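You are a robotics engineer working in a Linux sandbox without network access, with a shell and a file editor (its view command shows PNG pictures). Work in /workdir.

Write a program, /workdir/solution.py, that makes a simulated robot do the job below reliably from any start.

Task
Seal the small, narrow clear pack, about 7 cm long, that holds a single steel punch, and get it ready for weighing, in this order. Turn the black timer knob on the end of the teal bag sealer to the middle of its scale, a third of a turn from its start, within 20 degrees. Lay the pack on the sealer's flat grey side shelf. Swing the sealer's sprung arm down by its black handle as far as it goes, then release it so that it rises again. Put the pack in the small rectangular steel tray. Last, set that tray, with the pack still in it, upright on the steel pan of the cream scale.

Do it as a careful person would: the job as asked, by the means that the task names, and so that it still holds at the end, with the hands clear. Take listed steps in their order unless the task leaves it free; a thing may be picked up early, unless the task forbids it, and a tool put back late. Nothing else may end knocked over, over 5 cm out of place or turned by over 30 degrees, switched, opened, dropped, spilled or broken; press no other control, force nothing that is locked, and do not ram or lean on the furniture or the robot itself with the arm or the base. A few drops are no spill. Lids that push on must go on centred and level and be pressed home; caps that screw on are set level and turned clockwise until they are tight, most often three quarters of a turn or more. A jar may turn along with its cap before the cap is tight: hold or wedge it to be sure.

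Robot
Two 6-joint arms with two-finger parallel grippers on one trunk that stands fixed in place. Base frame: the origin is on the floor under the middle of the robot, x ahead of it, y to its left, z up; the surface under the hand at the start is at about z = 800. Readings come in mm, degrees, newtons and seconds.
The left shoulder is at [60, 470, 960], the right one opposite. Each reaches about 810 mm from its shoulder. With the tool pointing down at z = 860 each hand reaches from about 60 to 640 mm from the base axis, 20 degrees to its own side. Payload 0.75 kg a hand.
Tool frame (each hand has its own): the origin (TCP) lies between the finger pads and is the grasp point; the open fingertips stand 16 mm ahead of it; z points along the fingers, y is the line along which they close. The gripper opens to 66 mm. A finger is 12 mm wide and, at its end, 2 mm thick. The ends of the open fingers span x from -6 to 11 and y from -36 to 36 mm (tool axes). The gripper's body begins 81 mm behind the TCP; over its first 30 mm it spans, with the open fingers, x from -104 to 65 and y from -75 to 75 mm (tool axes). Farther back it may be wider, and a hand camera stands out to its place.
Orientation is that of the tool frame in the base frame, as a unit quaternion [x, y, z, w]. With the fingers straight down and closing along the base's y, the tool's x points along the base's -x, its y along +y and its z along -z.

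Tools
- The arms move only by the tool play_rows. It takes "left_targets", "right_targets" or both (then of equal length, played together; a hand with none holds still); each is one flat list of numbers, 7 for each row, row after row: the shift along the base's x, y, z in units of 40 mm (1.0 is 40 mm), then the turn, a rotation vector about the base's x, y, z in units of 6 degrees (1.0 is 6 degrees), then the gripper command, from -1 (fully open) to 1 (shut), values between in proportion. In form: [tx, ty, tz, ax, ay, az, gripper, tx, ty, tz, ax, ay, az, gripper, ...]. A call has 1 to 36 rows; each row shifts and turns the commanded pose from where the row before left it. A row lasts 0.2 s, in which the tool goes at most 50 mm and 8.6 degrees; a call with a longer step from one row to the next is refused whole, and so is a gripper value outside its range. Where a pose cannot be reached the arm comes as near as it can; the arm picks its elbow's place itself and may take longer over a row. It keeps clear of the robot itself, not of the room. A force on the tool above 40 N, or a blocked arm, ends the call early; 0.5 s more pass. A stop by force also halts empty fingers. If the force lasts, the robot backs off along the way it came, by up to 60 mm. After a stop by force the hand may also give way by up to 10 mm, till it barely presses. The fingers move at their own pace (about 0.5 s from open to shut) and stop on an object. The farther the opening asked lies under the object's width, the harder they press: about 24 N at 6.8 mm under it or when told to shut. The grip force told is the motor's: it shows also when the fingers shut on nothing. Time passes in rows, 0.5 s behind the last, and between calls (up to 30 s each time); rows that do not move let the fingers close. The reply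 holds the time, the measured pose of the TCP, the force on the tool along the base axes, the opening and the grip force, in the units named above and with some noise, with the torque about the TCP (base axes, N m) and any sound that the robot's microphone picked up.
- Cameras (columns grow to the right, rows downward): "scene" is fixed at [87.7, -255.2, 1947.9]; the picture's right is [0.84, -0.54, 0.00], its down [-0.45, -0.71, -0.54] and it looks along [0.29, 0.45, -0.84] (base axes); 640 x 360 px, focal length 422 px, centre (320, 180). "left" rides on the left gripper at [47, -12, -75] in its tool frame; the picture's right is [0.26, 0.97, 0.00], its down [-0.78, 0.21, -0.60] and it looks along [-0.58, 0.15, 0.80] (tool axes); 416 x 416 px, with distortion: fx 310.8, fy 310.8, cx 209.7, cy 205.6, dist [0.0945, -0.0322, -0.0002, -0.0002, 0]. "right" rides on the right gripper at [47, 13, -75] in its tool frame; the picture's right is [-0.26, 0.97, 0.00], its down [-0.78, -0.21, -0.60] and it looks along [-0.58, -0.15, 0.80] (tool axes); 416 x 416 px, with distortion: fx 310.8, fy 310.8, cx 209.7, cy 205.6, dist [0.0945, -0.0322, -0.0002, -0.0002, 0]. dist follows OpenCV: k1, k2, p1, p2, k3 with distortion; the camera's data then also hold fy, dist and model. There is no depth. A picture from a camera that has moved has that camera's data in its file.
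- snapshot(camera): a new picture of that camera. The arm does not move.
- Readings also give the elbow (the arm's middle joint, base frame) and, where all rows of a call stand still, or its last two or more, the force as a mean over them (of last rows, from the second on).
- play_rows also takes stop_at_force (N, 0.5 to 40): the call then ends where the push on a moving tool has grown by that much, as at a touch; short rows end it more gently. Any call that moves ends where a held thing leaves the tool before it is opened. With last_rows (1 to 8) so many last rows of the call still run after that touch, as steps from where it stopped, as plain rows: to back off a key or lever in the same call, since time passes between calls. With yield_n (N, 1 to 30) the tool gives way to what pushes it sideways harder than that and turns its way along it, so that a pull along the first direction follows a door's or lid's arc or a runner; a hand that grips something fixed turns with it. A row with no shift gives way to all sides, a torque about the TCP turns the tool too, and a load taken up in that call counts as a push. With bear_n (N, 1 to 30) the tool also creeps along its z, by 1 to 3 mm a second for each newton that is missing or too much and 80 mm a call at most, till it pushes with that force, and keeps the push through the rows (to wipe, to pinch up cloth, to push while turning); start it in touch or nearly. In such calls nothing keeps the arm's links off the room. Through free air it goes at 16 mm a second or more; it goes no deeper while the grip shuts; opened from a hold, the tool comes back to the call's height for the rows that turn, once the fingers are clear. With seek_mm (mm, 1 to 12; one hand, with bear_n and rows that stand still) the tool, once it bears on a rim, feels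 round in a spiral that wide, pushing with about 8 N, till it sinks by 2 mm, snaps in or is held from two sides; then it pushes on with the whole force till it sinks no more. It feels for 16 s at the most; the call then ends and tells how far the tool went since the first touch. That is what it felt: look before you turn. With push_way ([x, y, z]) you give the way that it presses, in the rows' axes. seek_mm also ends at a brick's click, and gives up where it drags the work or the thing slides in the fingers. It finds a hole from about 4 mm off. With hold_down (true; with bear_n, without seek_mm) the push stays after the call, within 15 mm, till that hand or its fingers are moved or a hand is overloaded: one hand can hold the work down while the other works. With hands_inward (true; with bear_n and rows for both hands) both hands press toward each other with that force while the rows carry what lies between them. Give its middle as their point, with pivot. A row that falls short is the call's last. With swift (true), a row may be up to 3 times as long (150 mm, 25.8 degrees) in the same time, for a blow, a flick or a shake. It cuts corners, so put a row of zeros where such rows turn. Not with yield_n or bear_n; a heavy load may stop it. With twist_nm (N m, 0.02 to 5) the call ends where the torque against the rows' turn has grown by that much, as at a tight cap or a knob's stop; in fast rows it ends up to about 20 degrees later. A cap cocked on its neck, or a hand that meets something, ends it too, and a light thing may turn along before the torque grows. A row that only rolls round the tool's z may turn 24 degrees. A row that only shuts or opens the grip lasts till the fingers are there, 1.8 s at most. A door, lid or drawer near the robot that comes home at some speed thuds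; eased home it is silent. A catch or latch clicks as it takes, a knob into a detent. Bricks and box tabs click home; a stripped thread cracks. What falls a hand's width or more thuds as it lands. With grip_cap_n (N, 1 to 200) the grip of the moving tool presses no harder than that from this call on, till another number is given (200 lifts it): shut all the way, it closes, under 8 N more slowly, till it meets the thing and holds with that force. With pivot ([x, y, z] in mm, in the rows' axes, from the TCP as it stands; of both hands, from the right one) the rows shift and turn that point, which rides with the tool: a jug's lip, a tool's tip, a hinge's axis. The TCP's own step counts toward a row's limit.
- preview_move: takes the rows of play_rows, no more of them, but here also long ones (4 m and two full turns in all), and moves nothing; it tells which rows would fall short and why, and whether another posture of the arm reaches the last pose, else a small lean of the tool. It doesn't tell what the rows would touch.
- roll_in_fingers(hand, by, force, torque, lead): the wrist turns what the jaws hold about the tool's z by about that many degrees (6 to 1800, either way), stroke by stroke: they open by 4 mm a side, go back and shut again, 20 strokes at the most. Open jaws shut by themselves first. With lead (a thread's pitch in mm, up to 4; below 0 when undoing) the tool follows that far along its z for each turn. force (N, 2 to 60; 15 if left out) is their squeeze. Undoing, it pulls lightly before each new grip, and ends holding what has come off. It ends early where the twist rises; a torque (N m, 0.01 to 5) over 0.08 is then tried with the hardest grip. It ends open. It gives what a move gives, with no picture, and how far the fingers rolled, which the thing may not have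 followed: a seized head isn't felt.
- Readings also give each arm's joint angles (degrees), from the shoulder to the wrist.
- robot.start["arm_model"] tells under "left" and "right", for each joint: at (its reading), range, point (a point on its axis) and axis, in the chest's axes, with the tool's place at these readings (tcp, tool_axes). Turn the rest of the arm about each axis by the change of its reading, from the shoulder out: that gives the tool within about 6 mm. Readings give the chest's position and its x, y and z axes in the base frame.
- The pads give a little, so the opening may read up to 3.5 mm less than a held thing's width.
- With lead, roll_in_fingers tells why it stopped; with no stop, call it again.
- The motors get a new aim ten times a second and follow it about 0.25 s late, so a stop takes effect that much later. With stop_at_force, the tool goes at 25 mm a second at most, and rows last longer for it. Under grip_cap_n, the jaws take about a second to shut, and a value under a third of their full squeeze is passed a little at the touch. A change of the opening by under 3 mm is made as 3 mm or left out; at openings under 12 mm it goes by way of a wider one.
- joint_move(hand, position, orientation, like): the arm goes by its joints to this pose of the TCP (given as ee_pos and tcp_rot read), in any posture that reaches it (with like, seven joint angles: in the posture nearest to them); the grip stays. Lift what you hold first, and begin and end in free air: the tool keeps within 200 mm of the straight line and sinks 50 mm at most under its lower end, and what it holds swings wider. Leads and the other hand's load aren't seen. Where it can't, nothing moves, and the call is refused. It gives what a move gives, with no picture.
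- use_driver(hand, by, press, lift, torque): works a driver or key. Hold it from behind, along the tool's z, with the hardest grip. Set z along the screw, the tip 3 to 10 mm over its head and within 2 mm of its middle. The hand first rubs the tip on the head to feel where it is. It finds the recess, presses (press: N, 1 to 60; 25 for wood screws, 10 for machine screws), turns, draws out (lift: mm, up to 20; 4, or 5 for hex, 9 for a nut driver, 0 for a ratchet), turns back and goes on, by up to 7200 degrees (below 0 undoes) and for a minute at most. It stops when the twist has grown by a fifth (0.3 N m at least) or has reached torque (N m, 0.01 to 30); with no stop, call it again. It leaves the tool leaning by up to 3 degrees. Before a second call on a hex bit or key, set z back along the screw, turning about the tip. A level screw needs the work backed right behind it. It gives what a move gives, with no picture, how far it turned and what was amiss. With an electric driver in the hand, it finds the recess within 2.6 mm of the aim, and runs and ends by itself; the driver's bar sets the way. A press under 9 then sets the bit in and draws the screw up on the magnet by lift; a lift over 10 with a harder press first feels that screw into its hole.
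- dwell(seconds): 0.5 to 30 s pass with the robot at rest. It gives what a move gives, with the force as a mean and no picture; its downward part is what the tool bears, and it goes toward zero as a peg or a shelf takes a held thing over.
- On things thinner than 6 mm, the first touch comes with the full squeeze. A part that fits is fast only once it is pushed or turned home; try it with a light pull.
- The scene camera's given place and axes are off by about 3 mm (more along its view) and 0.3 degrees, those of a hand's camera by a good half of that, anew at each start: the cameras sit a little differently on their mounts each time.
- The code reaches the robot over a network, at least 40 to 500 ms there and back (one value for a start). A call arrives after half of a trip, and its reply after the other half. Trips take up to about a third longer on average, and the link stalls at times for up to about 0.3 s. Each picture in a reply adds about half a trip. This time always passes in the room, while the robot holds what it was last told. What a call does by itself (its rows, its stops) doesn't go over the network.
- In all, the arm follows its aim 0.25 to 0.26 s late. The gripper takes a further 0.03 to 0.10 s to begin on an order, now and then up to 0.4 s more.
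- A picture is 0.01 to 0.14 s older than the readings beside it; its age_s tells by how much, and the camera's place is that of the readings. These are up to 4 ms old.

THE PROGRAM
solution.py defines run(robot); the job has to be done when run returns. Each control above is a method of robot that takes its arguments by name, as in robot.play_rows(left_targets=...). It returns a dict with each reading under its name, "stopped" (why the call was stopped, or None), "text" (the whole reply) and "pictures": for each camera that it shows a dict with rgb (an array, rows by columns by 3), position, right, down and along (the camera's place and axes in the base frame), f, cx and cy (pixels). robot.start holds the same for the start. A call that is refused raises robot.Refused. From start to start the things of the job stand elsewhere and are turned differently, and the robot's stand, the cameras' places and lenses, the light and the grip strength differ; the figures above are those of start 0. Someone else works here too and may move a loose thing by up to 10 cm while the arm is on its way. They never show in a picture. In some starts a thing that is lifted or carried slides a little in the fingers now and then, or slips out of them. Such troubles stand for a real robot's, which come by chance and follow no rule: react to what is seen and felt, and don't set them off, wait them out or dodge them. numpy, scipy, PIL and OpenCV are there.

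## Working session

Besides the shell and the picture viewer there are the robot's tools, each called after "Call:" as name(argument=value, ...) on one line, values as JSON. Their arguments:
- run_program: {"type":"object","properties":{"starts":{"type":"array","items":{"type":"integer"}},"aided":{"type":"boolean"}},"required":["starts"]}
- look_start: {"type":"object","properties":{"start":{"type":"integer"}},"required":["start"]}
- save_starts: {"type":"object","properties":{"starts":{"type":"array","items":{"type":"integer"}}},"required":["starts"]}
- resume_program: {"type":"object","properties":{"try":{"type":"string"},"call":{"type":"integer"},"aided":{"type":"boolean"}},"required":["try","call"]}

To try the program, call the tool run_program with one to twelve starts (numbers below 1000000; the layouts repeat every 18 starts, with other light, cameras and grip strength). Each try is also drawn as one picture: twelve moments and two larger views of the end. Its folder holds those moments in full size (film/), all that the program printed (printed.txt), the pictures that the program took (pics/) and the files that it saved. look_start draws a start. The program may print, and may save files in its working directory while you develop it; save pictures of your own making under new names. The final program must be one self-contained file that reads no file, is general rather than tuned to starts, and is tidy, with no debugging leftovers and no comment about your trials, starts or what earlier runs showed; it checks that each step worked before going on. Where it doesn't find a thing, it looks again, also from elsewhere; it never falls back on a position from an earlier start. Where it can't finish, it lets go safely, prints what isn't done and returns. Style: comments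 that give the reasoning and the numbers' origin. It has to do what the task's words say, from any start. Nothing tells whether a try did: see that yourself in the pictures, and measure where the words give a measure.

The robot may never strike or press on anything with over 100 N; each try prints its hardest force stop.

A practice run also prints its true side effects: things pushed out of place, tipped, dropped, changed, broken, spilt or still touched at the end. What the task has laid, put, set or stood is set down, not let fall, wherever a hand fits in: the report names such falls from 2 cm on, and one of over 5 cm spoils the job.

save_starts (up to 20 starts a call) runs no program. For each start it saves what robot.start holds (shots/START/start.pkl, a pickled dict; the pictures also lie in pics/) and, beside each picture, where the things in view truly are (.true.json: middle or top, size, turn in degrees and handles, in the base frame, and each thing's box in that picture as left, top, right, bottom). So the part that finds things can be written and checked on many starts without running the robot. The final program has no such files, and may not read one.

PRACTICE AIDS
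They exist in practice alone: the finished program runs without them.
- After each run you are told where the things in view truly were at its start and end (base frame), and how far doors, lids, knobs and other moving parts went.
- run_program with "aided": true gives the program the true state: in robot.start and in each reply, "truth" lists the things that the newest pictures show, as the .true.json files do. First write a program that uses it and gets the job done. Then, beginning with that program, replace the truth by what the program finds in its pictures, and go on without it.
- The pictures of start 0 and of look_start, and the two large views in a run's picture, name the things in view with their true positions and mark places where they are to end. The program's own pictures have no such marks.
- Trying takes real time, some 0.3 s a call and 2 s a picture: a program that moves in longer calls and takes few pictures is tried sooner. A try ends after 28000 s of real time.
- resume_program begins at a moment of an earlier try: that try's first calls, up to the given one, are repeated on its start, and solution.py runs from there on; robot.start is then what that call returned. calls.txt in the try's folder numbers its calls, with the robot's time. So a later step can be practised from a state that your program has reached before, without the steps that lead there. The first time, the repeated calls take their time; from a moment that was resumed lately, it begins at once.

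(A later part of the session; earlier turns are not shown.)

Call:
run_program(starts=[0,1,17], aided=true)

```text
start 0: the program ran to its end; ended at 176 s after 133 calls; force stops 0; side effects: none; picture: runs/008_start0/film.png
truly, at the start (base frame, mm): sealing time dial middle [371.0, 400.0, 833.0], turned to 0.0 degrees (shut 0.0, open 240.0); wrapped punch middle [485.0, 154.0, 808.0], turned 67.0 degrees; sealer tray top [560.0, 348.0, 875.0], turned -90.0 degrees; sealer arm middle [559.0, 400.0, 976.0], turned to -0.0 degrees (shut 0.0, open 22.0); parts tray top [392.0, -35.0, 804.0], turned 69.0 degrees; small parts tray middle [392.0, -35.0, 810.0], turned 69.0 degrees; scale pan top [654.0, 101.0, 870.0], turned 90.0 degrees; inspection stamp middle [450.0, -700.0, 835.0], turned -90.0 degrees
truly, at the end (base frame, mm): sealing time dial middle [371.0, 400.0, 833.0], turned to 126.8 degrees (shut 0.0, open 240.0); wrapped punch middle [571.0, 296.0, 890.0]; sealer tray top [560.0, 348.0, 875.0], turned -90.0 degrees; sealer arm middle [559.0, 400.0, 976.0], turned to -0.0 degrees (shut 0.0, open 22.0); parts tray top [392.0, -35.0, 804.0], turned 69.0 degrees; small parts tray middle [392.0, -35.0, 810.0], turned 69.0 degrees; scale pan top [654.0, 101.0, 870.0], turned 90.0 degrees; bag sealer middle [580.0, 339.0, 857.0], turned -90.0 degrees; parts scale middle [687.0, 101.0, 835.0], turned 90.0 degrees; tare key middle [777.0, 180.0, 857.0], slid to -0.0 (shut 0.0, open 2.0); scale's power key middle [777.0, 145.0, 857.0], slid to -0.0 (shut 0.0, open 2.0); inspection stamp middle [450.0, -700.0, 835.0], turned -90.0 degrees
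truly, parts that move: sealing time dial turns from 0 (shut) to 240 (open) degrees: 0 at the start, 0 to 126.8 on the way, 126.8 at the end; sealer arm turns from 0 (shut) to 22 (open) degrees: -0 at the start, -0 to 22 on the way, -0 at the end; tare key slides from 0 (shut) to 2 (open) mm: -0 at the start, -0 to -0 on the way, -0 at the end; scale's power key slides from 0 (shut) to 2 (open) mm: -0 at the start, -0 to -0 on the way, -0 at the end
 f [10. -1.  7.] w 65.5  
116 158.8 l join go<aim_camera [ 433.   398.5 1116.1] cmd [ 3.  -0.7  5.2] got [124.4 -71.  -34.3] f [-11.   3.  -8.] w 65.5 [16.  1. 78. -9. 95. 40.] 
117 160.3 l join go<aim_camera [ 520.7  262.8 1061.4] cmd [ 2.2 -2.   7.2] got [  87.7 -135.7  -54.7] f [-14.   9.  -6.] w 65.5 [ 32.  20.  65. -19.  82.  80.] 
118 161.4 l join go<aim_camera [530.3 256.7 973.3] cmd [ 2.1 -1.9  6.2] got [  9.6  -6.1 -88.1] f [-16.   9.  -4.] w 65.5 [ 32.  30.  65. -20.  82.  81.] 
119 snap 13 left pack110
120 162.9 l join go<aim_camera [536.2 259.  955.3] cmd [1.4 1.3 3.6] got [  5.9   2.3 -18. ] f [ 2. -2.  6.] w 65.5 [ 31.  32.  66. -20.  79.  81.] 
121 snap 14 left pack55
122 164.5 l join go<take [565.9 291.9 928.3] cmd [2.8 1.6 3.7] got [ 29.7  32.9 -27. ] f [ 2. -2.  5.] w 65.5 [ 28.  34.  68. -25.  73.  81.] 
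123 165.5 l play open<take [567.2 291.8 926.7] cmd [0. 0. 0.] got [ 1.3 -0.1 -1.6] f [ 3. -2.  5.] w 55.7  
124 166.5 l play reach<take [567.8 293.4 926.4] cmd [1.5 1.7 5.3] got [ 0.6  1.6 -0.3] f [ 8. -5.  4.] w 55.7  
125 167.4 l play reach<take [568.  294.7 926.1] cmd [0.9 0.1 5.6] got [ 0.2  1.3 -0.3] f [ 8. -6.  0.] w 55.7  
126 168.4 l play reach<take [568.2 295.1 926.8] cmd [ 0.7 -1.2  5.9] got [0.2 0.4 0.7] f [-4.  2. -6.] w 55.7  
127 169.3 l play reach<take [569.5 294.1 928.8] cmd [ 0.5 -1.6  5.2] got [ 1.3 -1.   2. ] f [-2.  2. -7.] w 55.7  
128 170.5 l play lower<take [570.3 292.3 924.8] cmd [-0.8 -0.6 -8.8] got [ 0.8 -1.8 -4. ] f [ 17. -10.  -0.] w 55.7  
129 171.8 l play lower<take [567.9 293.2 915.4] cmd [ -1.6   1.2 -12.8] got [-2.4  0.9 -9.4] f [12. -6.  2.] w 55.7  
130 173.0 l play lower<take [568.4 292.9 910.9] cmd [  0.8   0.3 -10.4] got [ 0.5 -0.3 -4.5] f [ 8. -6.  4.] w 55.7  
131 173.9 l play press_on<lower [568.7 292.8 909.7] cmd [ 0.  0. -4.] got [ 0.3 -0.1 -1.2] f [ 0. -1.  2.] w 55.7  
132 174.9 l play press_on<lower [569.3 292.9 909.3] cmd [ 0.  0. -4.] got [ 0.6  0.1 -0.4] f [ 2. -2.  4.] w 55.7  
133 175.8 l play lower<take [568.  293.8 909. ] cmd [0.  0.  7.4] got [-1.3  0.9 -0.3] f [-10.   4.  -3.] w 55.7  
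Traceback (most recent call last):
  File "solution.py", line 1301, in run
    arm,aims=j.take(PACK,tray_goals(j.tray));like=plan_placing(arm.hand,arm.joints,PACK,arm.grip,aims,j.boxes('pack'))[0]*arm.grip
             ~~~~~~^^^^^^^^^^^^^^^^^^^^^^^^^
  File "solution.py", line 1162, in take
    raise Trouble(f"a finger came down on the {cargo.name}")
<run_path>.Trouble: a finger came down on the pack

start 1: the program ran to its end; ended at 154 s after 135 calls; force stops 0; side effects: none; picture: runs/008_start1/film.png
truly, at the start (base frame, mm): sealing time dial middle [371.0, 200.0, 833.0], turned to 0.0 degrees (shut 0.0, open 240.0); wrapped punch middle [464.0, -20.0, 808.0], turned 3.0 degrees; sealer tray top [560.0, 148.0, 875.0], turned -90.0 degrees; sealer arm middle [559.0, 200.0, 976.0], turned to -0.0 degrees (shut 0.0, open 22.0); parts tray top [409.0, -144.0, 804.0], turned -48.0 degrees; small parts tray middle [409.0, -144.0, 810.0], turned -48.0 degrees; scale pan top [654.0, -99.0, 870.0], turned 90.0 degrees
truly, at the end (base frame, mm): sealing time dial middle [371.0, 200.0, 833.0], turned to 124.8 degrees (shut 0.0, open 240.0); wrapped punch middle [508.0, 95.0, 890.0]; sealer tray top [560.0, 148.0, 875.0], turned -90.0 degrees; sealer arm middle [559.0, 200.0, 976.0], turned to -0.0 degrees (shut 0.0, open 22.0); parts tray top [409.0, -144.0, 804.0], turned -48.0 degrees; small parts tray middle [409.0, -144.0, 810.0], turned -48.0 degrees; scale pan top [654.0, -99.0, 870.0], turned 90.0 degrees; bag sealer middle [580.0, 138.0, 857.0], turned -90.0 degrees; parts scale middle [687.0, -99.0, 835.0], turned 90.0 degrees; tare key middle [777.0, -20.0, 857.0], slid to -0.0 (shut 0.0, open 2.0); scale's power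 key middle [777.0, -55.0, 857.0], slid to -0.0 (shut 0.0, open 2.0)
truly, parts that move: sealing time dial turns from 0 (shut) to 240 (open) degrees: 0 at the start, 0 to 124.8 on the way, 124.8 at the end; sealer arm turns from 0 (shut) to 22 (open) degrees: -0 at the start, -0 to 22 on the way, -0 at the end; scale's power key slides from 0 (shut) to 2 (open) mm: -0 at the start, -0 to -0 on the way, -0 at the end; tare key slides from 0 (shut) to 2 (open) mm: -0 at the start, -0 to -0 on the way, -0 at the end
.] w 0.0  
117 138.1 l join go<park [ 311.   469.6 1150.7] cmd [-6.6  0.4  5.2] got [-153.1  266.9   45.4] f [12. -1.  7.] w 0.0 [  0. -17.  91.  -0. 108.   0.] 
118 snap 12 scene afterlever
119 140.4 r join go<aim_camera [464.2  23.  950.5] cmd [ 1.7  4.6 11.1] got [ 157.4  492.7 -200.3] f [-14. -16.  -2.] w 65.9 [ 49.  38.  60.   6.  49. -11.] 
120 snap 13 right pack110
121 141.7 r join go<aim_camera [460.1  19.2 900. ] cmd [1.  0.6 4.9] got [ -4.1  -3.8 -50.5] f [1. 2. 6.] w 65.9 [ 49.  39.  69.   8.  39. -14.] 
122 snap 14 right pack55
123 143.0 r join go<take [ 499.9   80.7 1039.3] cmd [-0.1  2.7 14.6] got [ 39.8  61.5 139.3] f [-15. -17.  -2.] w 65.9 [ 50.  39.  52.  12.  31. -16.] 
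124 143.9 r join go<take [503.2  85.3 922.7] cmd [0.2 2.3 7.1] got [   3.3    4.6 -116.6] f [1. 0. 4.] w 65.9 [ 50.  49.  52.  12.  30. -16.] 
125 144.9 r play open<take [502.7  84.5 917.3] cmd [0. 0. 0.] got [-0.5 -0.8 -5.4] f [-17. -20.  -1.] w 56.0  
126 145.7 r play reach<take [503.5  87.4 923.5] cmd [ 0.7  3.1 12.5] got [0.8 2.9 6.2] f [-14. -16.   1.] w 56.0  
127 146.6 r play reach<take [503.1  88.1 924.6] cmd [-0.1  0.2  6.3] got [-0.4  0.7  1.1] f [-5. -9. -2.] w 56.0  
128 147.4 r play reach<take [503.7  89.1 925.2] cmd [ 0.3 -0.5  5.2] got [0.6 1.  0.6] f [14. 16.  0.] w 56.0  
129 148.1 r play reach<take [503.2  88.8 924.6] cmd [-0.3 -1.5  4.6] got [-0.5 -0.3 -0.6] f [15. 18. -2.] w 56.0  
130 149.0 r play lower<take [501.6  87.4 917.5] cmd [ 0.2 -1.2 -6.7] got [-1.6 -1.4 -7.1] f [17. 20. -1.] w 56.0  
131 149.9 r play lower<take [504.5  87.4 916.5] cmd [ 1.8  0.2 -7.6] got [ 2.9  0.  -1. ] f [13. 15.  1.] w 56.0  
132 151.1 r play lower<take [503.5  86.4 910. ] cmd [ -1.1   0.2 -13.6] got [-1.  -1.  -6.5] f [ 9. 10.  3.] w 56.0  
133 152.0 r play press_on<lower [503.3  86.4 908.5] cmd [ 0.  0. -4.] got [-0.2  0.  -1.5] f [9. 9. 2.] w 56.0  
134 152.8 r play press_on<lower [503.8  86.2 907.2] cmd [ 0.  0. -4.] got [ 0.5 -0.2 -1.3] f [7. 9. 3.] w 56.0  
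135 153.6 r play lower<take [502.9  85.8 906. ] cmd [0.  0.  6.2] got [-0.9 -0.4 -1.2] f [-3. -3. -1.] w 56.0  
Traceback (most recent call last):
  File "solution.py", line 1301, in run
    arm,aims=j.take(PACK,tray_goals(j.tray));like=plan_placing(arm.hand,arm.joints,PACK,arm.grip,aims,j.boxes('pack'))[0]*arm.grip
             ~~~~~~^^^^^^^^^^^^^^^^^^^^^^^^^
  File "solution.py", line 1162, in take
    raise Trouble(f"a finger came down on the {cargo.name}")
<run_path>.Trouble: a finger came down on the pack

start 17: the program ran to its end; ended at 269 s after 223 calls; force stops 0; side effects: none; picture: runs/008_start17/film.png
truly, at the start (base frame, mm): sealing time dial middle [321.0, 350.0, 833.0], turned to 0.0 degrees (shut 0.0, open 240.0); wrapped punch middle [426.0, 107.0, 808.0], turned 1.0 degrees; sealer tray top [510.0, 298.0, 875.0], turned -90.0 degrees; sealer arm middle [509.0, 350.0, 976.0], turned to -0.0 degrees (shut 0.0, open 22.0); parts tray top [350.0, -58.0, 804.0], turned -5.0 degrees; small parts tray middle [350.0, -58.0, 810.0], turned -5.0 degrees; scale pan top [604.0, 51.0, 870.0], turned 90.0 degrees; inspection stamp middle [400.0, -750.0, 835.0], turned -90.0 degrees
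truly, at the end (base frame, mm): sealing time dial middle [321.0, 350.0, 833.0], turned to 126.0 degrees (shut 0.0, open 240.0); wrapped punch middle [605.0, 59.0, 890.0]; sealer tray top [510.0, 298.0, 875.0], turned -90.0 degrees; sealer arm middle [509.0, 350.0, 976.0], turned to -0.0 degrees (shut 0.0, open 22.0); parts tray top [599.0, 54.0, 874.0], turned -46.0 degrees; small parts tray middle [599.0, 54.0, 880.0], turned -46.0 degrees; scale pan top [604.0, 51.0, 870.0], turned 90.0 degrees; bag sealer middle [530.0, 289.0, 857.0], turned -90.0 degrees; inspection stamp middle [400.0, -750.0, 835.0], turned -90.0 degrees
truly, parts that move: sealing time dial turns from 0 (shut) to 240 (open) degrees: 0 at the start, 0 to 126 on the way, 126 at the end; sealer arm turns from 0 (shut) to 22 (open) degrees: -0 at the start, -0 to 22 on the way, -0 at the end; scale's power key slides from 0 (shut) to 2 (open) mm: -0 at the start, -0 to -0 on the way, -0 at the end; degreaser spray trigger turns from 0 (shut) to 20 (open) degrees: -0 at the start, -0 to -0 on the way, -0 at the end
4  
202 246.6 l play reach<follow [513.2  -4.4 932.4] cmd [57.9 31.3  0.1] got [55.7 31.4  2.4] f [-3.  2. -7.] w 2.4  
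203 248.1 l play reach<follow [574.1  24.8 952.6] cmd [60.1 31.2 -2.3] got [60.9 29.2 20.2] f [-21.  17.  -4.] w 2.4  
204 249.1 l play reach<follow [574.3  26.8 934.5] cmd [ -0.8   2.  -22.5] got [  0.2   2.  -18.1] f [-2.  2.  3.] w 2.4  
205 250.0 l play reach<put [575.8  28.6 931.5] cmd [-1.   0.  -4.4] got [ 1.5  1.8 -3. ] f [ 2. -0.  5.] w 2.4  
206 250.9 l play reach<put [572.6  27.5 925.6] cmd [-2.5 -1.8 -1.4] got [-3.2 -1.1 -5.9] f [ 7. -4.  3.] w 2.4  
207 251.8 l play reach<put [571.9  26.9 924.6] cmd [ 0.7 -0.7  4.5] got [-0.7 -0.6 -1. ] f [-12.  11.  -2.] w 2.4  
208 252.7 l play reach<put [573.2  25.5 929.7] cmd [ 1.4 -0.1  5.5] got [ 1.3 -1.4  5.1] f [-18.  14.  -6.] w 2.4  
209 253.8 l play lower<put [573.5  24.4 928.4] cmd [  0.1   1.3 -11.6] got [ 0.3 -1.1 -1.3] f [ 2. -2.  4.] w 2.4  
210 255.3 l play lower<put [571.9  28.3 909.1] cmd [ -0.2   2.4 -18.3] got [ -1.6   3.9 -19.3] f [-10.   9.   0.] w 2.4  
211 256.2 l play lower<put [572.1  28.5 901.7] cmd [ 1.4 -1.5 -6. ] got [ 0.2  0.2 -7.4] f [-19.  15.   0.] w 2.4  
212 257.1 l play press_on<lower [573.5  27.2 901.1] cmd [ 0.  0. -4.] got [ 1.4 -1.3 -0.6] f [ 4. -2.  4.] w 2.4  
213 258.1 l play press_on<lower [574.4  27.  899.5] cmd [ 0.  0. -4.] got [ 0.9 -0.2 -1.6] f [-4.  3.  6.] w 2.4  
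214 259.0 l play lower<put [574.   27.2 899.7] cmd [0.  0.  6.8] got [-0.4  0.2  0.2] f [-16.  13.  -1.] w 2.4  
215 260.1 l play open<put [573.8  26.  900.1] cmd [0. 0. 0.] got [-0.2 -1.2  0.4] f [-8.  4.  1.] w 20.4  
216 261.9 l play reach<put [573.1  26.6 924.3] cmd [ 0.  0. 50.] got [-0.7  0.6 24.2] f [-4.  2. -8.] w 20.4  
217 263.0 l play reach<put [577.1  26.8 946. ] cmd [ 0.7 -0.6 25.8] got [ 4.   0.2 21.7] f [ 1. -1. -8.] w 20.4  
218 264.1 l play open<aim_camera [577.5  26.4 950.7] cmd [0. 0. 0.] got [ 0.4 -0.4  4.7] f [ 6. -4. -6.] w 66.0  
219 265.5 l join go<aim_camera [530.2  65.7 990.5] cmd [-2.6  1.8 31.7] got [-47.3  39.3  39.8] f [ 21. -18.   2.] w 66.0 [ 40.  38.  50.   3.  66. -10.] 
220 266.5 l join go<aim_camera [543.4 106.7 942.2] cmd [0.4 1.3 2.5] got [ 13.2  41.  -48.3] f [2. 0. 3.] w 66.0 [ 36.  40.  54.   3.  66. -10.] 
221 snap 21 left tray
222 268.7 l join go<park [ 310.8  468.6 1150. ] cmd [-6.4  1.4  5.9] got [-232.6  361.9  207.8] f [12. -1.  7.] w 66.0 [  0. -17.  91.   0. 108.  -0.] 
223 snap 22 scene end
TRAY [-4.   5.2 70. ] PACK [0.6 7.8 4. ]
```

```bash
cd /workdir && cut -c1-200 runs/008_start0/printed.txt | head -135
```

```text
1 1.2 l join go<park [ 303.6  468.3 1157.1] cmd [ 0.8  1.7 -1.2] got [ 44.4  66.9 -66.3] f [ 0. -1.  6.] w 66.0 [  0. -19.  91.  -0. 108.   0.] 
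2 snap 0 scene survey
sealer [379.6 403.7 800. ] 0.15210140996828408
3 3.7 l join go<set_timer [ 139.3  418.2 1024.1] cmd [-1.6  0.6  0.3] got [-164.3  -50.1 -133. ] f [ 7. -4.  4.] w 66.0 [ 33. -34. 131.   0. 108.   0.] 
4 6.0 l join go<set_timer [223.9 275.5 924.4] cmd [ 0.7 -0.5 -0.3] got [  84.6 -142.7  -99.7] f [1. 1. 7.] w 66.0 [ 34. -27. 149.  33.  41. -20.] 
5 8.3 l join go<set_timer [314.  402.8 882.7] cmd [-0.2  0.7  0.4] got [ 90.1 127.3 -41.7] f [2. 2. 6.] w 66.0 [ 34. -19. 166.  67. -27. -41.] 
6 snap 1 left dial
DIAL [-0.7  4.5  1.2] [-0.2 -1.8  1. ] 0.99 -121.11996593011412 true -120.0
7 9.9 l play reach<set_timer [326.1 405.6 859.9] cmd [ 17.4   1.6 -20.9] got [ 12.1   2.8 -22.8] f [-8.  4.  6.] w 66.0  
8 10.8 l play reach<set_timer [332.3 405.3 861.3] cmd [ 5.3 -1.2  1.9] got [ 6.2 -0.3  1.4] f [-8.  3.  6.] w 66.0  
9 snap 2 left dial
DIAL [-0.2  2.7  1.7] [-0.2 -2.3  1.1] 0.97 -117.85165309922974 true -120.0
10 12.4 l play open<set_timer [333.4 404.6 861.2] cmd [0. 0. 0.] got [ 1.1 -0.7 -0.1] f [-4. -0.  1.] w 43.9  
11 14.5 l play reach<set_timer [343.7 412.2 852.7] cmd [  8.3   8.2 -10.1] got [10.3  7.6 -8.5] f [ 1. -2.  8.] w 43.9  
12 15.7 l play reach<set_timer [348.7 408.8 842.2] cmd [ 8.  -3.8 -8.7] got [  5.   -3.4 -10.5] f [-5.  2.  9.] w 43.9  
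13 16.7 l play reach<set_timer [352.2 407.7 843.8] cmd [ 3.  -0.4  1.8] got [ 3.5 -1.1  1.6] f [-6. -3.  5.] w 43.9  
14 17.9 l play reach<set_timer [358.5 406.4 839.9] cmd [ 6.4 -2.3 -4.7] got [ 6.3 -1.3 -3.9] f [-5.  2.  9.] w 43.9  
15 19.6 l play shut<shut [359.  400.4 841.7] cmd [0. 0. 0.] got [ 0.5 -6.   1.8] f [-6. -7.  1.] w 22.5  
16 20.6 l play shut<shut [359.1 400.4 841.7] cmd [0. 0. 0.] got [0.1 0.  0. ] f [-5. -7.  2.] w 22.5  
17 25.3 l play set_timer<run [359.1 398.6 840.8] cmd [ 0.  -5.4  0. ] got [ 0.  -1.8 -0.9] f [-14.   4.  12.] w 22.5  
18 27.4 l play open<set_timer [359.  398.5 840.9] cmd [0. 0. 0.] got [-0.1 -0.1  0.1] f [-2.  1. -1.] w 44.4  
19 28.6 l play reach<set_timer [342.1 392.4 849.4] cmd [-19.3  -8.6  13.4] got [-16.9  -6.1   8.5] f [  7.  -4. -10.] w 44.4  
20 30.6 l play reach<set_timer [332.3 401.6 863.8] cmd [-10.3  10.2  12.9] got [-9.8  9.2 14.4] f [ 7. -9. -9.] w 44.4  
21 31.7 l play open<set_timer [331.9 401.6 863.9] cmd [0. 0. 0.] got [-0.4  0.   0.1] f [ 7. -6. -9.] w 65.5  
22 snap 3 left dial
DIAL [-0.3  3.6  1.6] [-0.4 -2.2  0.5] 0.99 -46.035415062775755 true -46.8
23 33.3 l play open<set_timer [331.8 402.5 863.8] cmd [0. 0. 0.] got [-0.1  0.9 -0.1] f [ 5. -4. -7.] w 44.4  
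24 34.9 l play reach<set_timer [343.  410.3 857.4] cmd [  9.9   8.8 -11.5] got [11.2  7.8 -6.4] f [ 2. -2.  8.] w 44.4  
25 35.8 l play reach<set_timer [340.6 411.3 851.1] cmd [-1.3  1.  -5.1] got [-2.4  1.  -6.3] f [-0. -3.  9.] w 44.4  
26 37.0 l play reach<set_timer [347.6 408.7 842.7] cmd [11.1 -3.3 -6.5] got [ 7.  -2.6 -8.4] f [-6.  2.  9.] w 44.4  
27 38.0 l play reach<set_timer [352.7 407.4 845. ] cmd [ 4.1 -0.7  1.9] got [ 5.1 -1.3  2.3] f [-8.  3.  2.] w 44.4  
28 39.2 l play reach<set_timer [357.6 406.5 839.6] cmd [ 5.9 -1.7 -5.7] got [ 4.9 -0.9 -5.4] f [-6.  1. 10.] w 44.4  
29 40.9 l play shut<shut [359.3 400.  841.3] cmd [0. 0. 0.] got [ 1.7 -6.5  1.7] f [-8. -8. -0.] w 22.8  
30 41.9 l play shut<shut [359.4 400.  841.3] cmd [0. 0. 0.] got [0.1 0.  0. ] f [-6. -7. -0.] w 22.8  
31 46.8 l play set_timer<run [359.  399.3 840.5] cmd [ 0.  -4.1  0. ] got [-0.4 -0.7 -0.8] f [-9.  4. 10.] w 22.8  
32 47.9 l play open<set_timer [359.2 401.5 839.4] cmd [0. 0. 0.] got [ 0.2  2.2 -1.1] f [-6.  4.  5.] w 43.7  
33 49.1 l play reach<set_timer [343.3 394.6 850. ] cmd [-19.2  -6.8  14.5] got [-15.9  -6.9  10.6] f [  7.  -4. -10.] w 43.7  
34 50.8 l play reach<set_timer [331.3 403.5 863.6] cmd [-11.5   8.9  12.2] got [-12.    8.9  13.6] f [ 6. -8. -8.] w 43.7  
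35 52.0 l play open<set_timer [330.4 403.6 863.4] cmd [0. 0. 0.] got [-0.9  0.1 -0.2] f [  7.  -5. -10.] w 65.8  
36 snap 4 left dial
DIAL [-0.3  3.7  2.1] [-0.4 -2.2  0.3] 0.99 7.026217539225219 true 6.799999999999997
37 53.6 l play reach<set_timer [307.2 404.7 886.5] cmd [-25.4  -0.1  21.8] got [-23.2   1.1  23.1] f [ 8. -6. -5.] w 65.8  
38 55.9 l join go<park [ 361.5  294.7 1035. ] cmd [ 1.4  0.3 13.6] got [  54.3 -110.   148.5] f [ 2. -2. -9.] w 65.8 [ 18. -24. 130.  35.  40. -22.] 
39 58.2 l join go<park [ 270.6  468.9 1188.5] cmd [-4.   1.1  6.9] got [-90.9 174.2 153.5] f [ 0. -1. -7.] w 65.8 [  0. -28.  92.   0. 108.  -0.] 
40 59.3 l join go<park [ 303.   469.8 1153.5] cmd [1.4 0.2 2.4] got [ 32.4   0.9 -35. ] f [ -7.  -1. -10.] w 65.8 [  0. -19.  92.   0. 108.   0.] 
41 snap 5 scene survey
sealer [379.7 404.1 800. ] 0.044494162552889904
42 62.4 l join go<aim_camera [265.2 309.1 998. ] cmd [-1.4 -0.4  0.3] got [ -37.8 -160.7 -155.5] f [ 1. -1.  4.] w 65.8 [ 38.   6. 102.   0. 108.  -0.] 
43 64.6 l join go<aim_camera [433.8 185.8 899.6] cmd [ 2.8 -2.7  4.9] got [ 168.6 -123.3  -98.4] f [-5.  5.  4.] w 65.8 [ 38.  16. 102.  -4.  43.  10.] 
44 snap 6 left pack110
45 66.2 l join go<aim_camera [438.3 181.9 878.3] cmd [ 4.8 -2.7  5.6] got [  4.5  -3.9 -21.3] f [-9.  6.  2.] w 65.8 [ 38.  19. 102.  -4.  40.  10.] 
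46 snap 7 left pack55
47 68.5 l join go<take [490.  148.8 941.7] cmd [ 3.  -0.8  7.8] got [ 51.7 -33.1  63.4] f [-16.  12.  -4.] w 65.8 [37. 32. 67. -0. 72.  6.] 
48 69.7 l join go<take [482.2 155.1 851.7] cmd [ 2.8 -1.1  4.3] got [ -7.8   6.3 -90. ] f [-7.  6.  3.] w 65.8 [37. 42. 66.  0. 73.  6.] 
49 70.8 l play open<take [481.8 155.3 850.1] cmd [0. 0. 0.] got [-0.4  0.2 -1.6] f [-8.  6.  3.] w 55.7  
50 71.8 l play reach<take [483.9 153.7 853.3] cmd [ 3.2 -1.3  5.9] got [ 2.1 -1.6  3.2] f [-14.  11.  -1.] w 55.7  
51 72.9 l play lower<take [487.5 152.5 848.8] cmd [ 1.1  0.3 -9.3] got [ 3.6 -1.2 -4.5] f [ 2. -2.  4.] w 55.7  
52 74.2 l play lower<take [485.7 154.8 835.4] cmd [ -2.5   1.5 -12.8] got [ -1.8   2.3 -13.4] f [ 2. -3.  5.] w 55.7  
53 75.4 l play lower<take [485.5 156.3 829.3] cmd [-0.7 -0.8 -6.4] got [-0.2  1.5 -6.1] f [0. 1. 5.] w 55.7  
54 76.4 l play press_on<lower [484.8 156.3 824.7] cmd [ 0.  0. -4.] got [-0.7  0.  -4.6] f [-1.  2.  4.] w 55.7  
55 77.3 l play press_on<lower [485.  156.2 821.1] cmd [ 0.  0. -4.] got [ 0.2 -0.1 -3.6] f [-0. -0.  4.] w 55.7  
56 78.3 l play press_on<lower [485.1 156.3 817.4] cmd [ 0.  0. -4.] got [ 0.1  0.1 -3.7] f [ 0. -0.  6.] w 55.7  
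57 79.4 l play press_on<lower [485.3 156.1 815.6] cmd [ 0.  0. -4.] got [ 0.2 -0.2 -1.8] f [ 2. -1. 10.] w 55.9  
58 80.3 l play press_on<lower [485.5 156.  815.4] cmd [ 0.  0. -4.] got [ 0.2 -0.1 -0.2] f [ 0. -0. 14.] w 55.9  
59 81.3 l play lower<take [485.3 156.1 815.6] cmd [0.  0.  7.3] got [-0.2  0.1  0.2] f [-8.  6.  4.] w 55.7  
60 snap 8 left down5
61 85.4 l play shut<shut [484.4 155.  815.7] cmd [0. 0. 0.] got [-0.9 -1.1  0.1] f [-6.  5.  4.] w 17.7  
62 86.4 l play shut<shut [484.4 155.  815.7] cmd [0. 0. 0.] got [0. 0. 0.] f [-5.  3.  4.] w 17.7  
63 87.9 l play reach<take [479.5 157.6 830. ] cmd [ 0.6 -1.  39.9] got [-4.9  2.6 14.3] f [-1.  0. -8.] w 14.5  
64 89.1 l play reach<take [485.9 153.2 855.8] cmd [ 5.5 -3.6 25.6] got [ 6.4 -4.4 25.8] f [-1. -1. -8.] w 14.5  
65 90.6 l play reach<follow [489.5 151.1 930.4] cmd [ 0.2  0.4 75.2] got [ 3.6 -2.1 74.6] f [ 0. -1. -8.] w 14.5  
66 92.8 l play reach<follow [528.4 222.1 936.5] cmd [37.9 72.8  0.6] got [38.9 71.   6.1] f [ 19. -11.  -1.] w 14.5  
67 95.0 l play reach<follow [567.9 294.6 948.9] cmd [40.3 72.2 -5.5] got [39.5 72.5 12.4] f [-20.   7.  -5.] w 14.5  
68 95.9 l play reach<follow [568.8 293.6 931.7] cmd [  0.8  -0.3 -17.9] got [  0.9  -1.  -17.2] f [-22.   7.  -4.] w 14.5  
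69 96.9 l play reach<put [570.2 294.  928.4] cmd [-0.1  0.7 -0.7] got [ 1.4  0.4 -3.3] f [ 8. -2.  4.] w 14.5  
70 98.0 l play lower<put [568.7 294.5 920.2] cmd [-1.5  0.3 -9.4] got [-1.5  0.5 -8.2] f [ 8. -3.  5.] w 14.5  
71 99.2 l play lower<put [568.6 294.3 909.3] cmd [ 0.  -0.2 -9.2] got [ -0.1  -0.2 -10.9] f [ 8. -3.  4.] w 14.5  
72 100.1 l play lower<put [569.2 294.5 906.8] cmd [ 0.1 -0.  -5.3] got [ 0.6  0.2 -2.5] f [ 5. -2.  4.] w 14.5  
73 101.1 l play press_on<lower [568.9 294.9 902.2] cmd [ 0.  0. -4.] got [-0.3  0.4 -4.6] f [ 6. -2.  5.] w 14.5  
74 102.0 l play press_on<lower [568.6 295.4 899. ] cmd [ 0.  0. -4.] got [-0.3  0.5 -3.2] f [ 5. -1.  5.] w 14.5  
75 103.0 l play press_on<lower [568.6 295.1 896.3] cmd [ 0.  0. -4.] got [ 0.  -0.3 -2.7] f [ 5. -1.  5.] w 14.5  
76 104.0 l play press_on<lower [569.1 295.  894.1] cmd [ 0.  0. -4.] got [ 0.5 -0.1 -2.2] f [ 4. -1.  5.] w 14.5  
77 104.9 l play press_on<lower [569.1 295.1 891. ] cmd [ 0.  0. -4.] got [ 0.   0.1 -3.1] f [ 4. -1.  6.] w 14.5  
78 106.4 l play press_on<lower [569.9 294.3 890.3] cmd [ 0.  0. -4.] got [ 0.8 -0.8 -0.7] f [13. -5. 14.] w 12.9  
79 107.3 l play lower<put [569.5 294.5 890.6] cmd [0. 0. 7.] got [-0.4  0.2  0.3] f [-6.  2.  2.] w 13.3  
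80 109.3 l play open<put [569.1 294.7 890.6] cmd [0. 0. 0.] got [-0.4  0.2  0. ] f [ 3. -1.  1.] w 29.9  
81 111.3 l play reach<put [567.8 295.4 928. ] cmd [ 0.  0. 50.] got [-1.3  0.7 37.4] f [-10.   3.  -5.] w 30.1  
82 112.2 l play reach<put [568.2 295.4 929.9] cmd [ 1.3 -0.7 12.6] got [0.4 0.  1.9] f [ 2. -1. -6.] w 30.1  
83 113.2 l play reach<put [570.4 294.6 942.6] cmd [ 0.9 -0.7 10.7] got [ 2.2 -0.8 12.7] f [12. -4. -3.] w 30.1  
84 114.4 l play open<aim_camera [570.8 295.1 943.4] cmd [0. 0. 0.] got [0.4 0.5 0.8] f [ 7. -2. -5.] w 66.0  
85 115.8 l join go<aim_camera [533.2 260.3 934.8] cmd [ 1.1 -0.5 23.6] got [-37.6 -34.8  -8.6] f [ 19. -12.   1.] w 66.0 [ 31.  32.  69. -19.  77.  80.] 
86 snap 9 left pack70
87 117.3 l join go<park [531.4 260.6 999.6] cmd [-0.8  1.2 24.9] got [-1.8  0.3 64.8] f [ 4. -1. -5.] w 66.0 [ 31.  25.  69. -19.  77.  80.] 
88 118.8 l join go<park [ 446.4  396.2 1094.1] cmd [-5.9  2.9 12.2] got [-85.  135.6  94.5] f [14. -5.  5.] w 66.0 [ 16.   4.  80. -10.  92.  40.] 
89 120.3 l join go<park [ 309.9  469.7 1150.8] cmd [-5.5  0.3  5.1] got [-136.5   73.5   56.7] f [10. -0.  7.] w 66.0 [  0. -18.  91.  -0. 108.   0.] 
90 snap 10 scene onshelf
PACK [ 191.3 -108.3   75. ]
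91 122.3 l join go<swing_lever [ 473.5  406.4 1105.5] cmd [ 1.6 -2.2  5.3] got [163.6 -63.3 -45.3] f [-16.   3.  -8.] w 66.0 [  9.  14.  63.  -0. 104.   9.] 
92 snap 11 left handle
93 126.6 l play shut<shut [ 474.8  404.5 1105.3] cmd [0. 0. 0.] got [ 1.3 -1.9 -0.2] f [-14.   3. -10.] w 0.0  
94 127.6 l play shut<shut [ 474.9  404.5 1105.4] cmd [0. 0. 0.] got [0.1 0.  0.1] f [-14.   1.  -8.] w 0.0  
95 128.5 l play reach<swing_lever [ 467.1  404.6 1081.7] cmd [-12.9  -0.3 -14.9] got [ -7.8   0.1 -23.7] f [17. -2.  8.] w 0.0  
96 129.5 l play reach<swing_lever [ 461.   403.8 1090. ] cmd [-5.1 -0.4  8.8] got [-6.1 -0.8  8.3] f [17. -3.  8.] w 0.0  
97 132.3 l play swing_lever<run [ 439.7  404.  1052.5] cmd [-20.8   0.4 -42.5] got [-21.3   0.2 -37.5] f [17. -1.  7.] w 0.0  
98 135.0 l play swing_lever<run [ 423.3  404.  1005.6] cmd [-15.1   0.1 -50.6] got [-16.4   0.  -46.9] f [15. -2.  8.] w 0.0  
99 137.0 l play swing_lever<run [416.6 404.1 976.4] cmd [ -5.2   0.1 -33.2] got [ -6.7   0.1 -29.2] f [10. -2.  9.] w 0.0  
100 138.8 l play swing_lever<run [414.9 404.3 966. ] cmd [ -0.4   0.  -15.9] got [ -1.7   0.2 -10.4] f [ 0.  0. 14.] w 0.0  
101 139.7 l play press_on<swing_lever [414.5 404.2 962.1] cmd [ 0.  0. -4.] got [-0.4 -0.1 -3.9] f [-1. -1. 12.] w 0.0  
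102 140.7 l play press_on<swing_lever [414.2 404.2 958.3] cmd [ 0.  0. -4.] got [-0.3  0.  -3.8] f [-1.  1. 14.] w 0.0  
103 141.7 l play press_on<swing_lever [413.9 404.1 953.6] cmd [ 0.  0. -4.] got [-0.3 -0.1 -4.7] f [-2. -1. 13.] w 0.0  
104 142.6 l play press_on<swing_lever [413.9 404.3 950. ] cmd [ 0.  0. -4.] got [ 0.   0.2 -3.6] f [-2. -1. 14.] w 0.0  
105 143.6 l play press_on<swing_lever [413.7 404.2 946. ] cmd [ 0.  0. -4.] got [-0.2 -0.1 -4. ] f [-1. -0. 13.] w 0.0  
106 144.6 l play press_on<swing_lever [413.5 404.4 942. ] cmd [ 0.  0. -4.] got [-0.2  0.2 -4. ] f [-4.  0. 15.] w 0.0   heard: thud
107 145.5 l play press_on<swing_lever [413.6 403.8 937.8] cmd [ 0.  0. -4.] got [ 0.1 -0.6 -4.2] f [-3. -1. 14.] w 0.0  
108 146.4 l play press_on<swing_lever [413.9 404.1 936.8] cmd [ 0.  0. -4.] got [ 0.3  0.3 -1. ] f [-1. -0. 21.] w 0.0  
109 147.4 l play press_on<swing_lever [414.  404.2 936.7] cmd [ 0.  0. -4.] got [ 0.1  0.1 -0.1] f [-3. -0. 28.] w 0.0  
110 148.4 l play press_on<swing_lever [414.1 404.3 936.6] cmd [ 0.  0. -4.] got [ 0.1  0.1 -0.1] f [-5.  0. 36.] w 0.0  
111 152.1 l play swing_lever<run [ 446.1  403.  1047.5] cmd [ 33.6  -0.1 127.4] got [ 32.   -1.3 110.9] f [-13.   2.  -3.] w 0.0  
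112 153.7 l play reach<swing_lever [ 477.3  403.4 1107.7] cmd [29.   1.2 63.3] got [31.2  0.4 60.2] f [-16.   1. -10.] w 0.0  
113 155.3 l join go<park [ 309.9  468.7 1151.1] cmd [-5.5  1.3  4.8] got [-167.4   65.3   43.4] f [10. -1.  6.] w 0.0 [  0. -18.  91.   0. 108.   0.] 
114 snap 12 scene afterlever
115 157.2 l play open<aim_camera [ 308.6  469.5 1150.4] cmd [0. 0. 0.] got [-1.3  0.8 -0.7] f [10. -1.  7.] w 65.5  
116 158.8 l join go<aim_camera [ 433.   398.5 1116.1] cmd [ 3.  -0.7  5.2] got [124.4 -71.  -34.3] f [-11.   3.  -8.] w 65.5 [16.  1. 78. -9. 95. 40.] 
117 160.3 l join go<aim_camera [ 520.7  262.8 1061.4] cmd [ 2.2 -2.   7.2] got [  87.7 -135.7  -54.7] f [-14.   9.  -6.] w 65.5 [ 32.  20.  65. -19.  82.  80.] 
118 161.4 l join go<aim_camera [530.3 256.7 973.3] cmd [ 2.1 -1.9  6.2] got [  9.6  -6.1 -88.1] f [-16.   9.  -4.] w 65.5 [ 32.  30.  65. -20.  82.  81.] 
119 snap 13 left pack110
120 162.9 l join go<aim_camera [536.2 259.  955.3] cmd [1.4 1.3 3.6] got [  5.9   2.3 -18. ] f [ 2. -2.  6.] w 65.5 [ 31.  32.  66. -20.  79.  81.] 
121 snap 14 left pack55
122 164.5 l join go<take [565.9 291.9 928.3] cmd [2.8 1.6 3.7] got [ 29.7  32.9 -27. ] f [ 2. -2.  5.] w 65.5 [ 28.  34.  68. -25.  73.  81.] 
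123 165.5 l play open<take [567.2 291.8 926.7] cmd [0. 0. 0.] got [ 1.3 -0.1 -1.6] f [ 3. -2.  5.] w 55.7  
124 166.5 l play reach<take [567.8 293.4 926.4] cmd [1.5 1.7 5.3] got [ 0.6  1.6 -0.3] f [ 8. -5.  4.] w 55.7  
125 167.4 l play reach<take [568.  294.7 926.1] cmd [0.9 0.1 5.6] got [ 0.2  1.3 -0.3] f [ 8. -6.  0.] w 55.7  
126 168.4 l play reach<take [568.2 295.1 926.8] cmd [ 0.7 -1.2  5.9] got [0.2 0.4 0.7] f [-4.  2. -6.] w 55.7  
127 169.3 l play reach<take [569.5 294.1 928.8] cmd [ 0.5 -1.6  5.2] got [ 1.3 -1.   2. ] f [-2.  2. -7.] w 55.7  
128 170.5 l play lower<take [570.3 292.3 924.8] cmd [-0.8 -0.6 -8.8] got [ 0.8 -1.8 -4. ] f [ 17. -10.  -0.] w 55.7  
```

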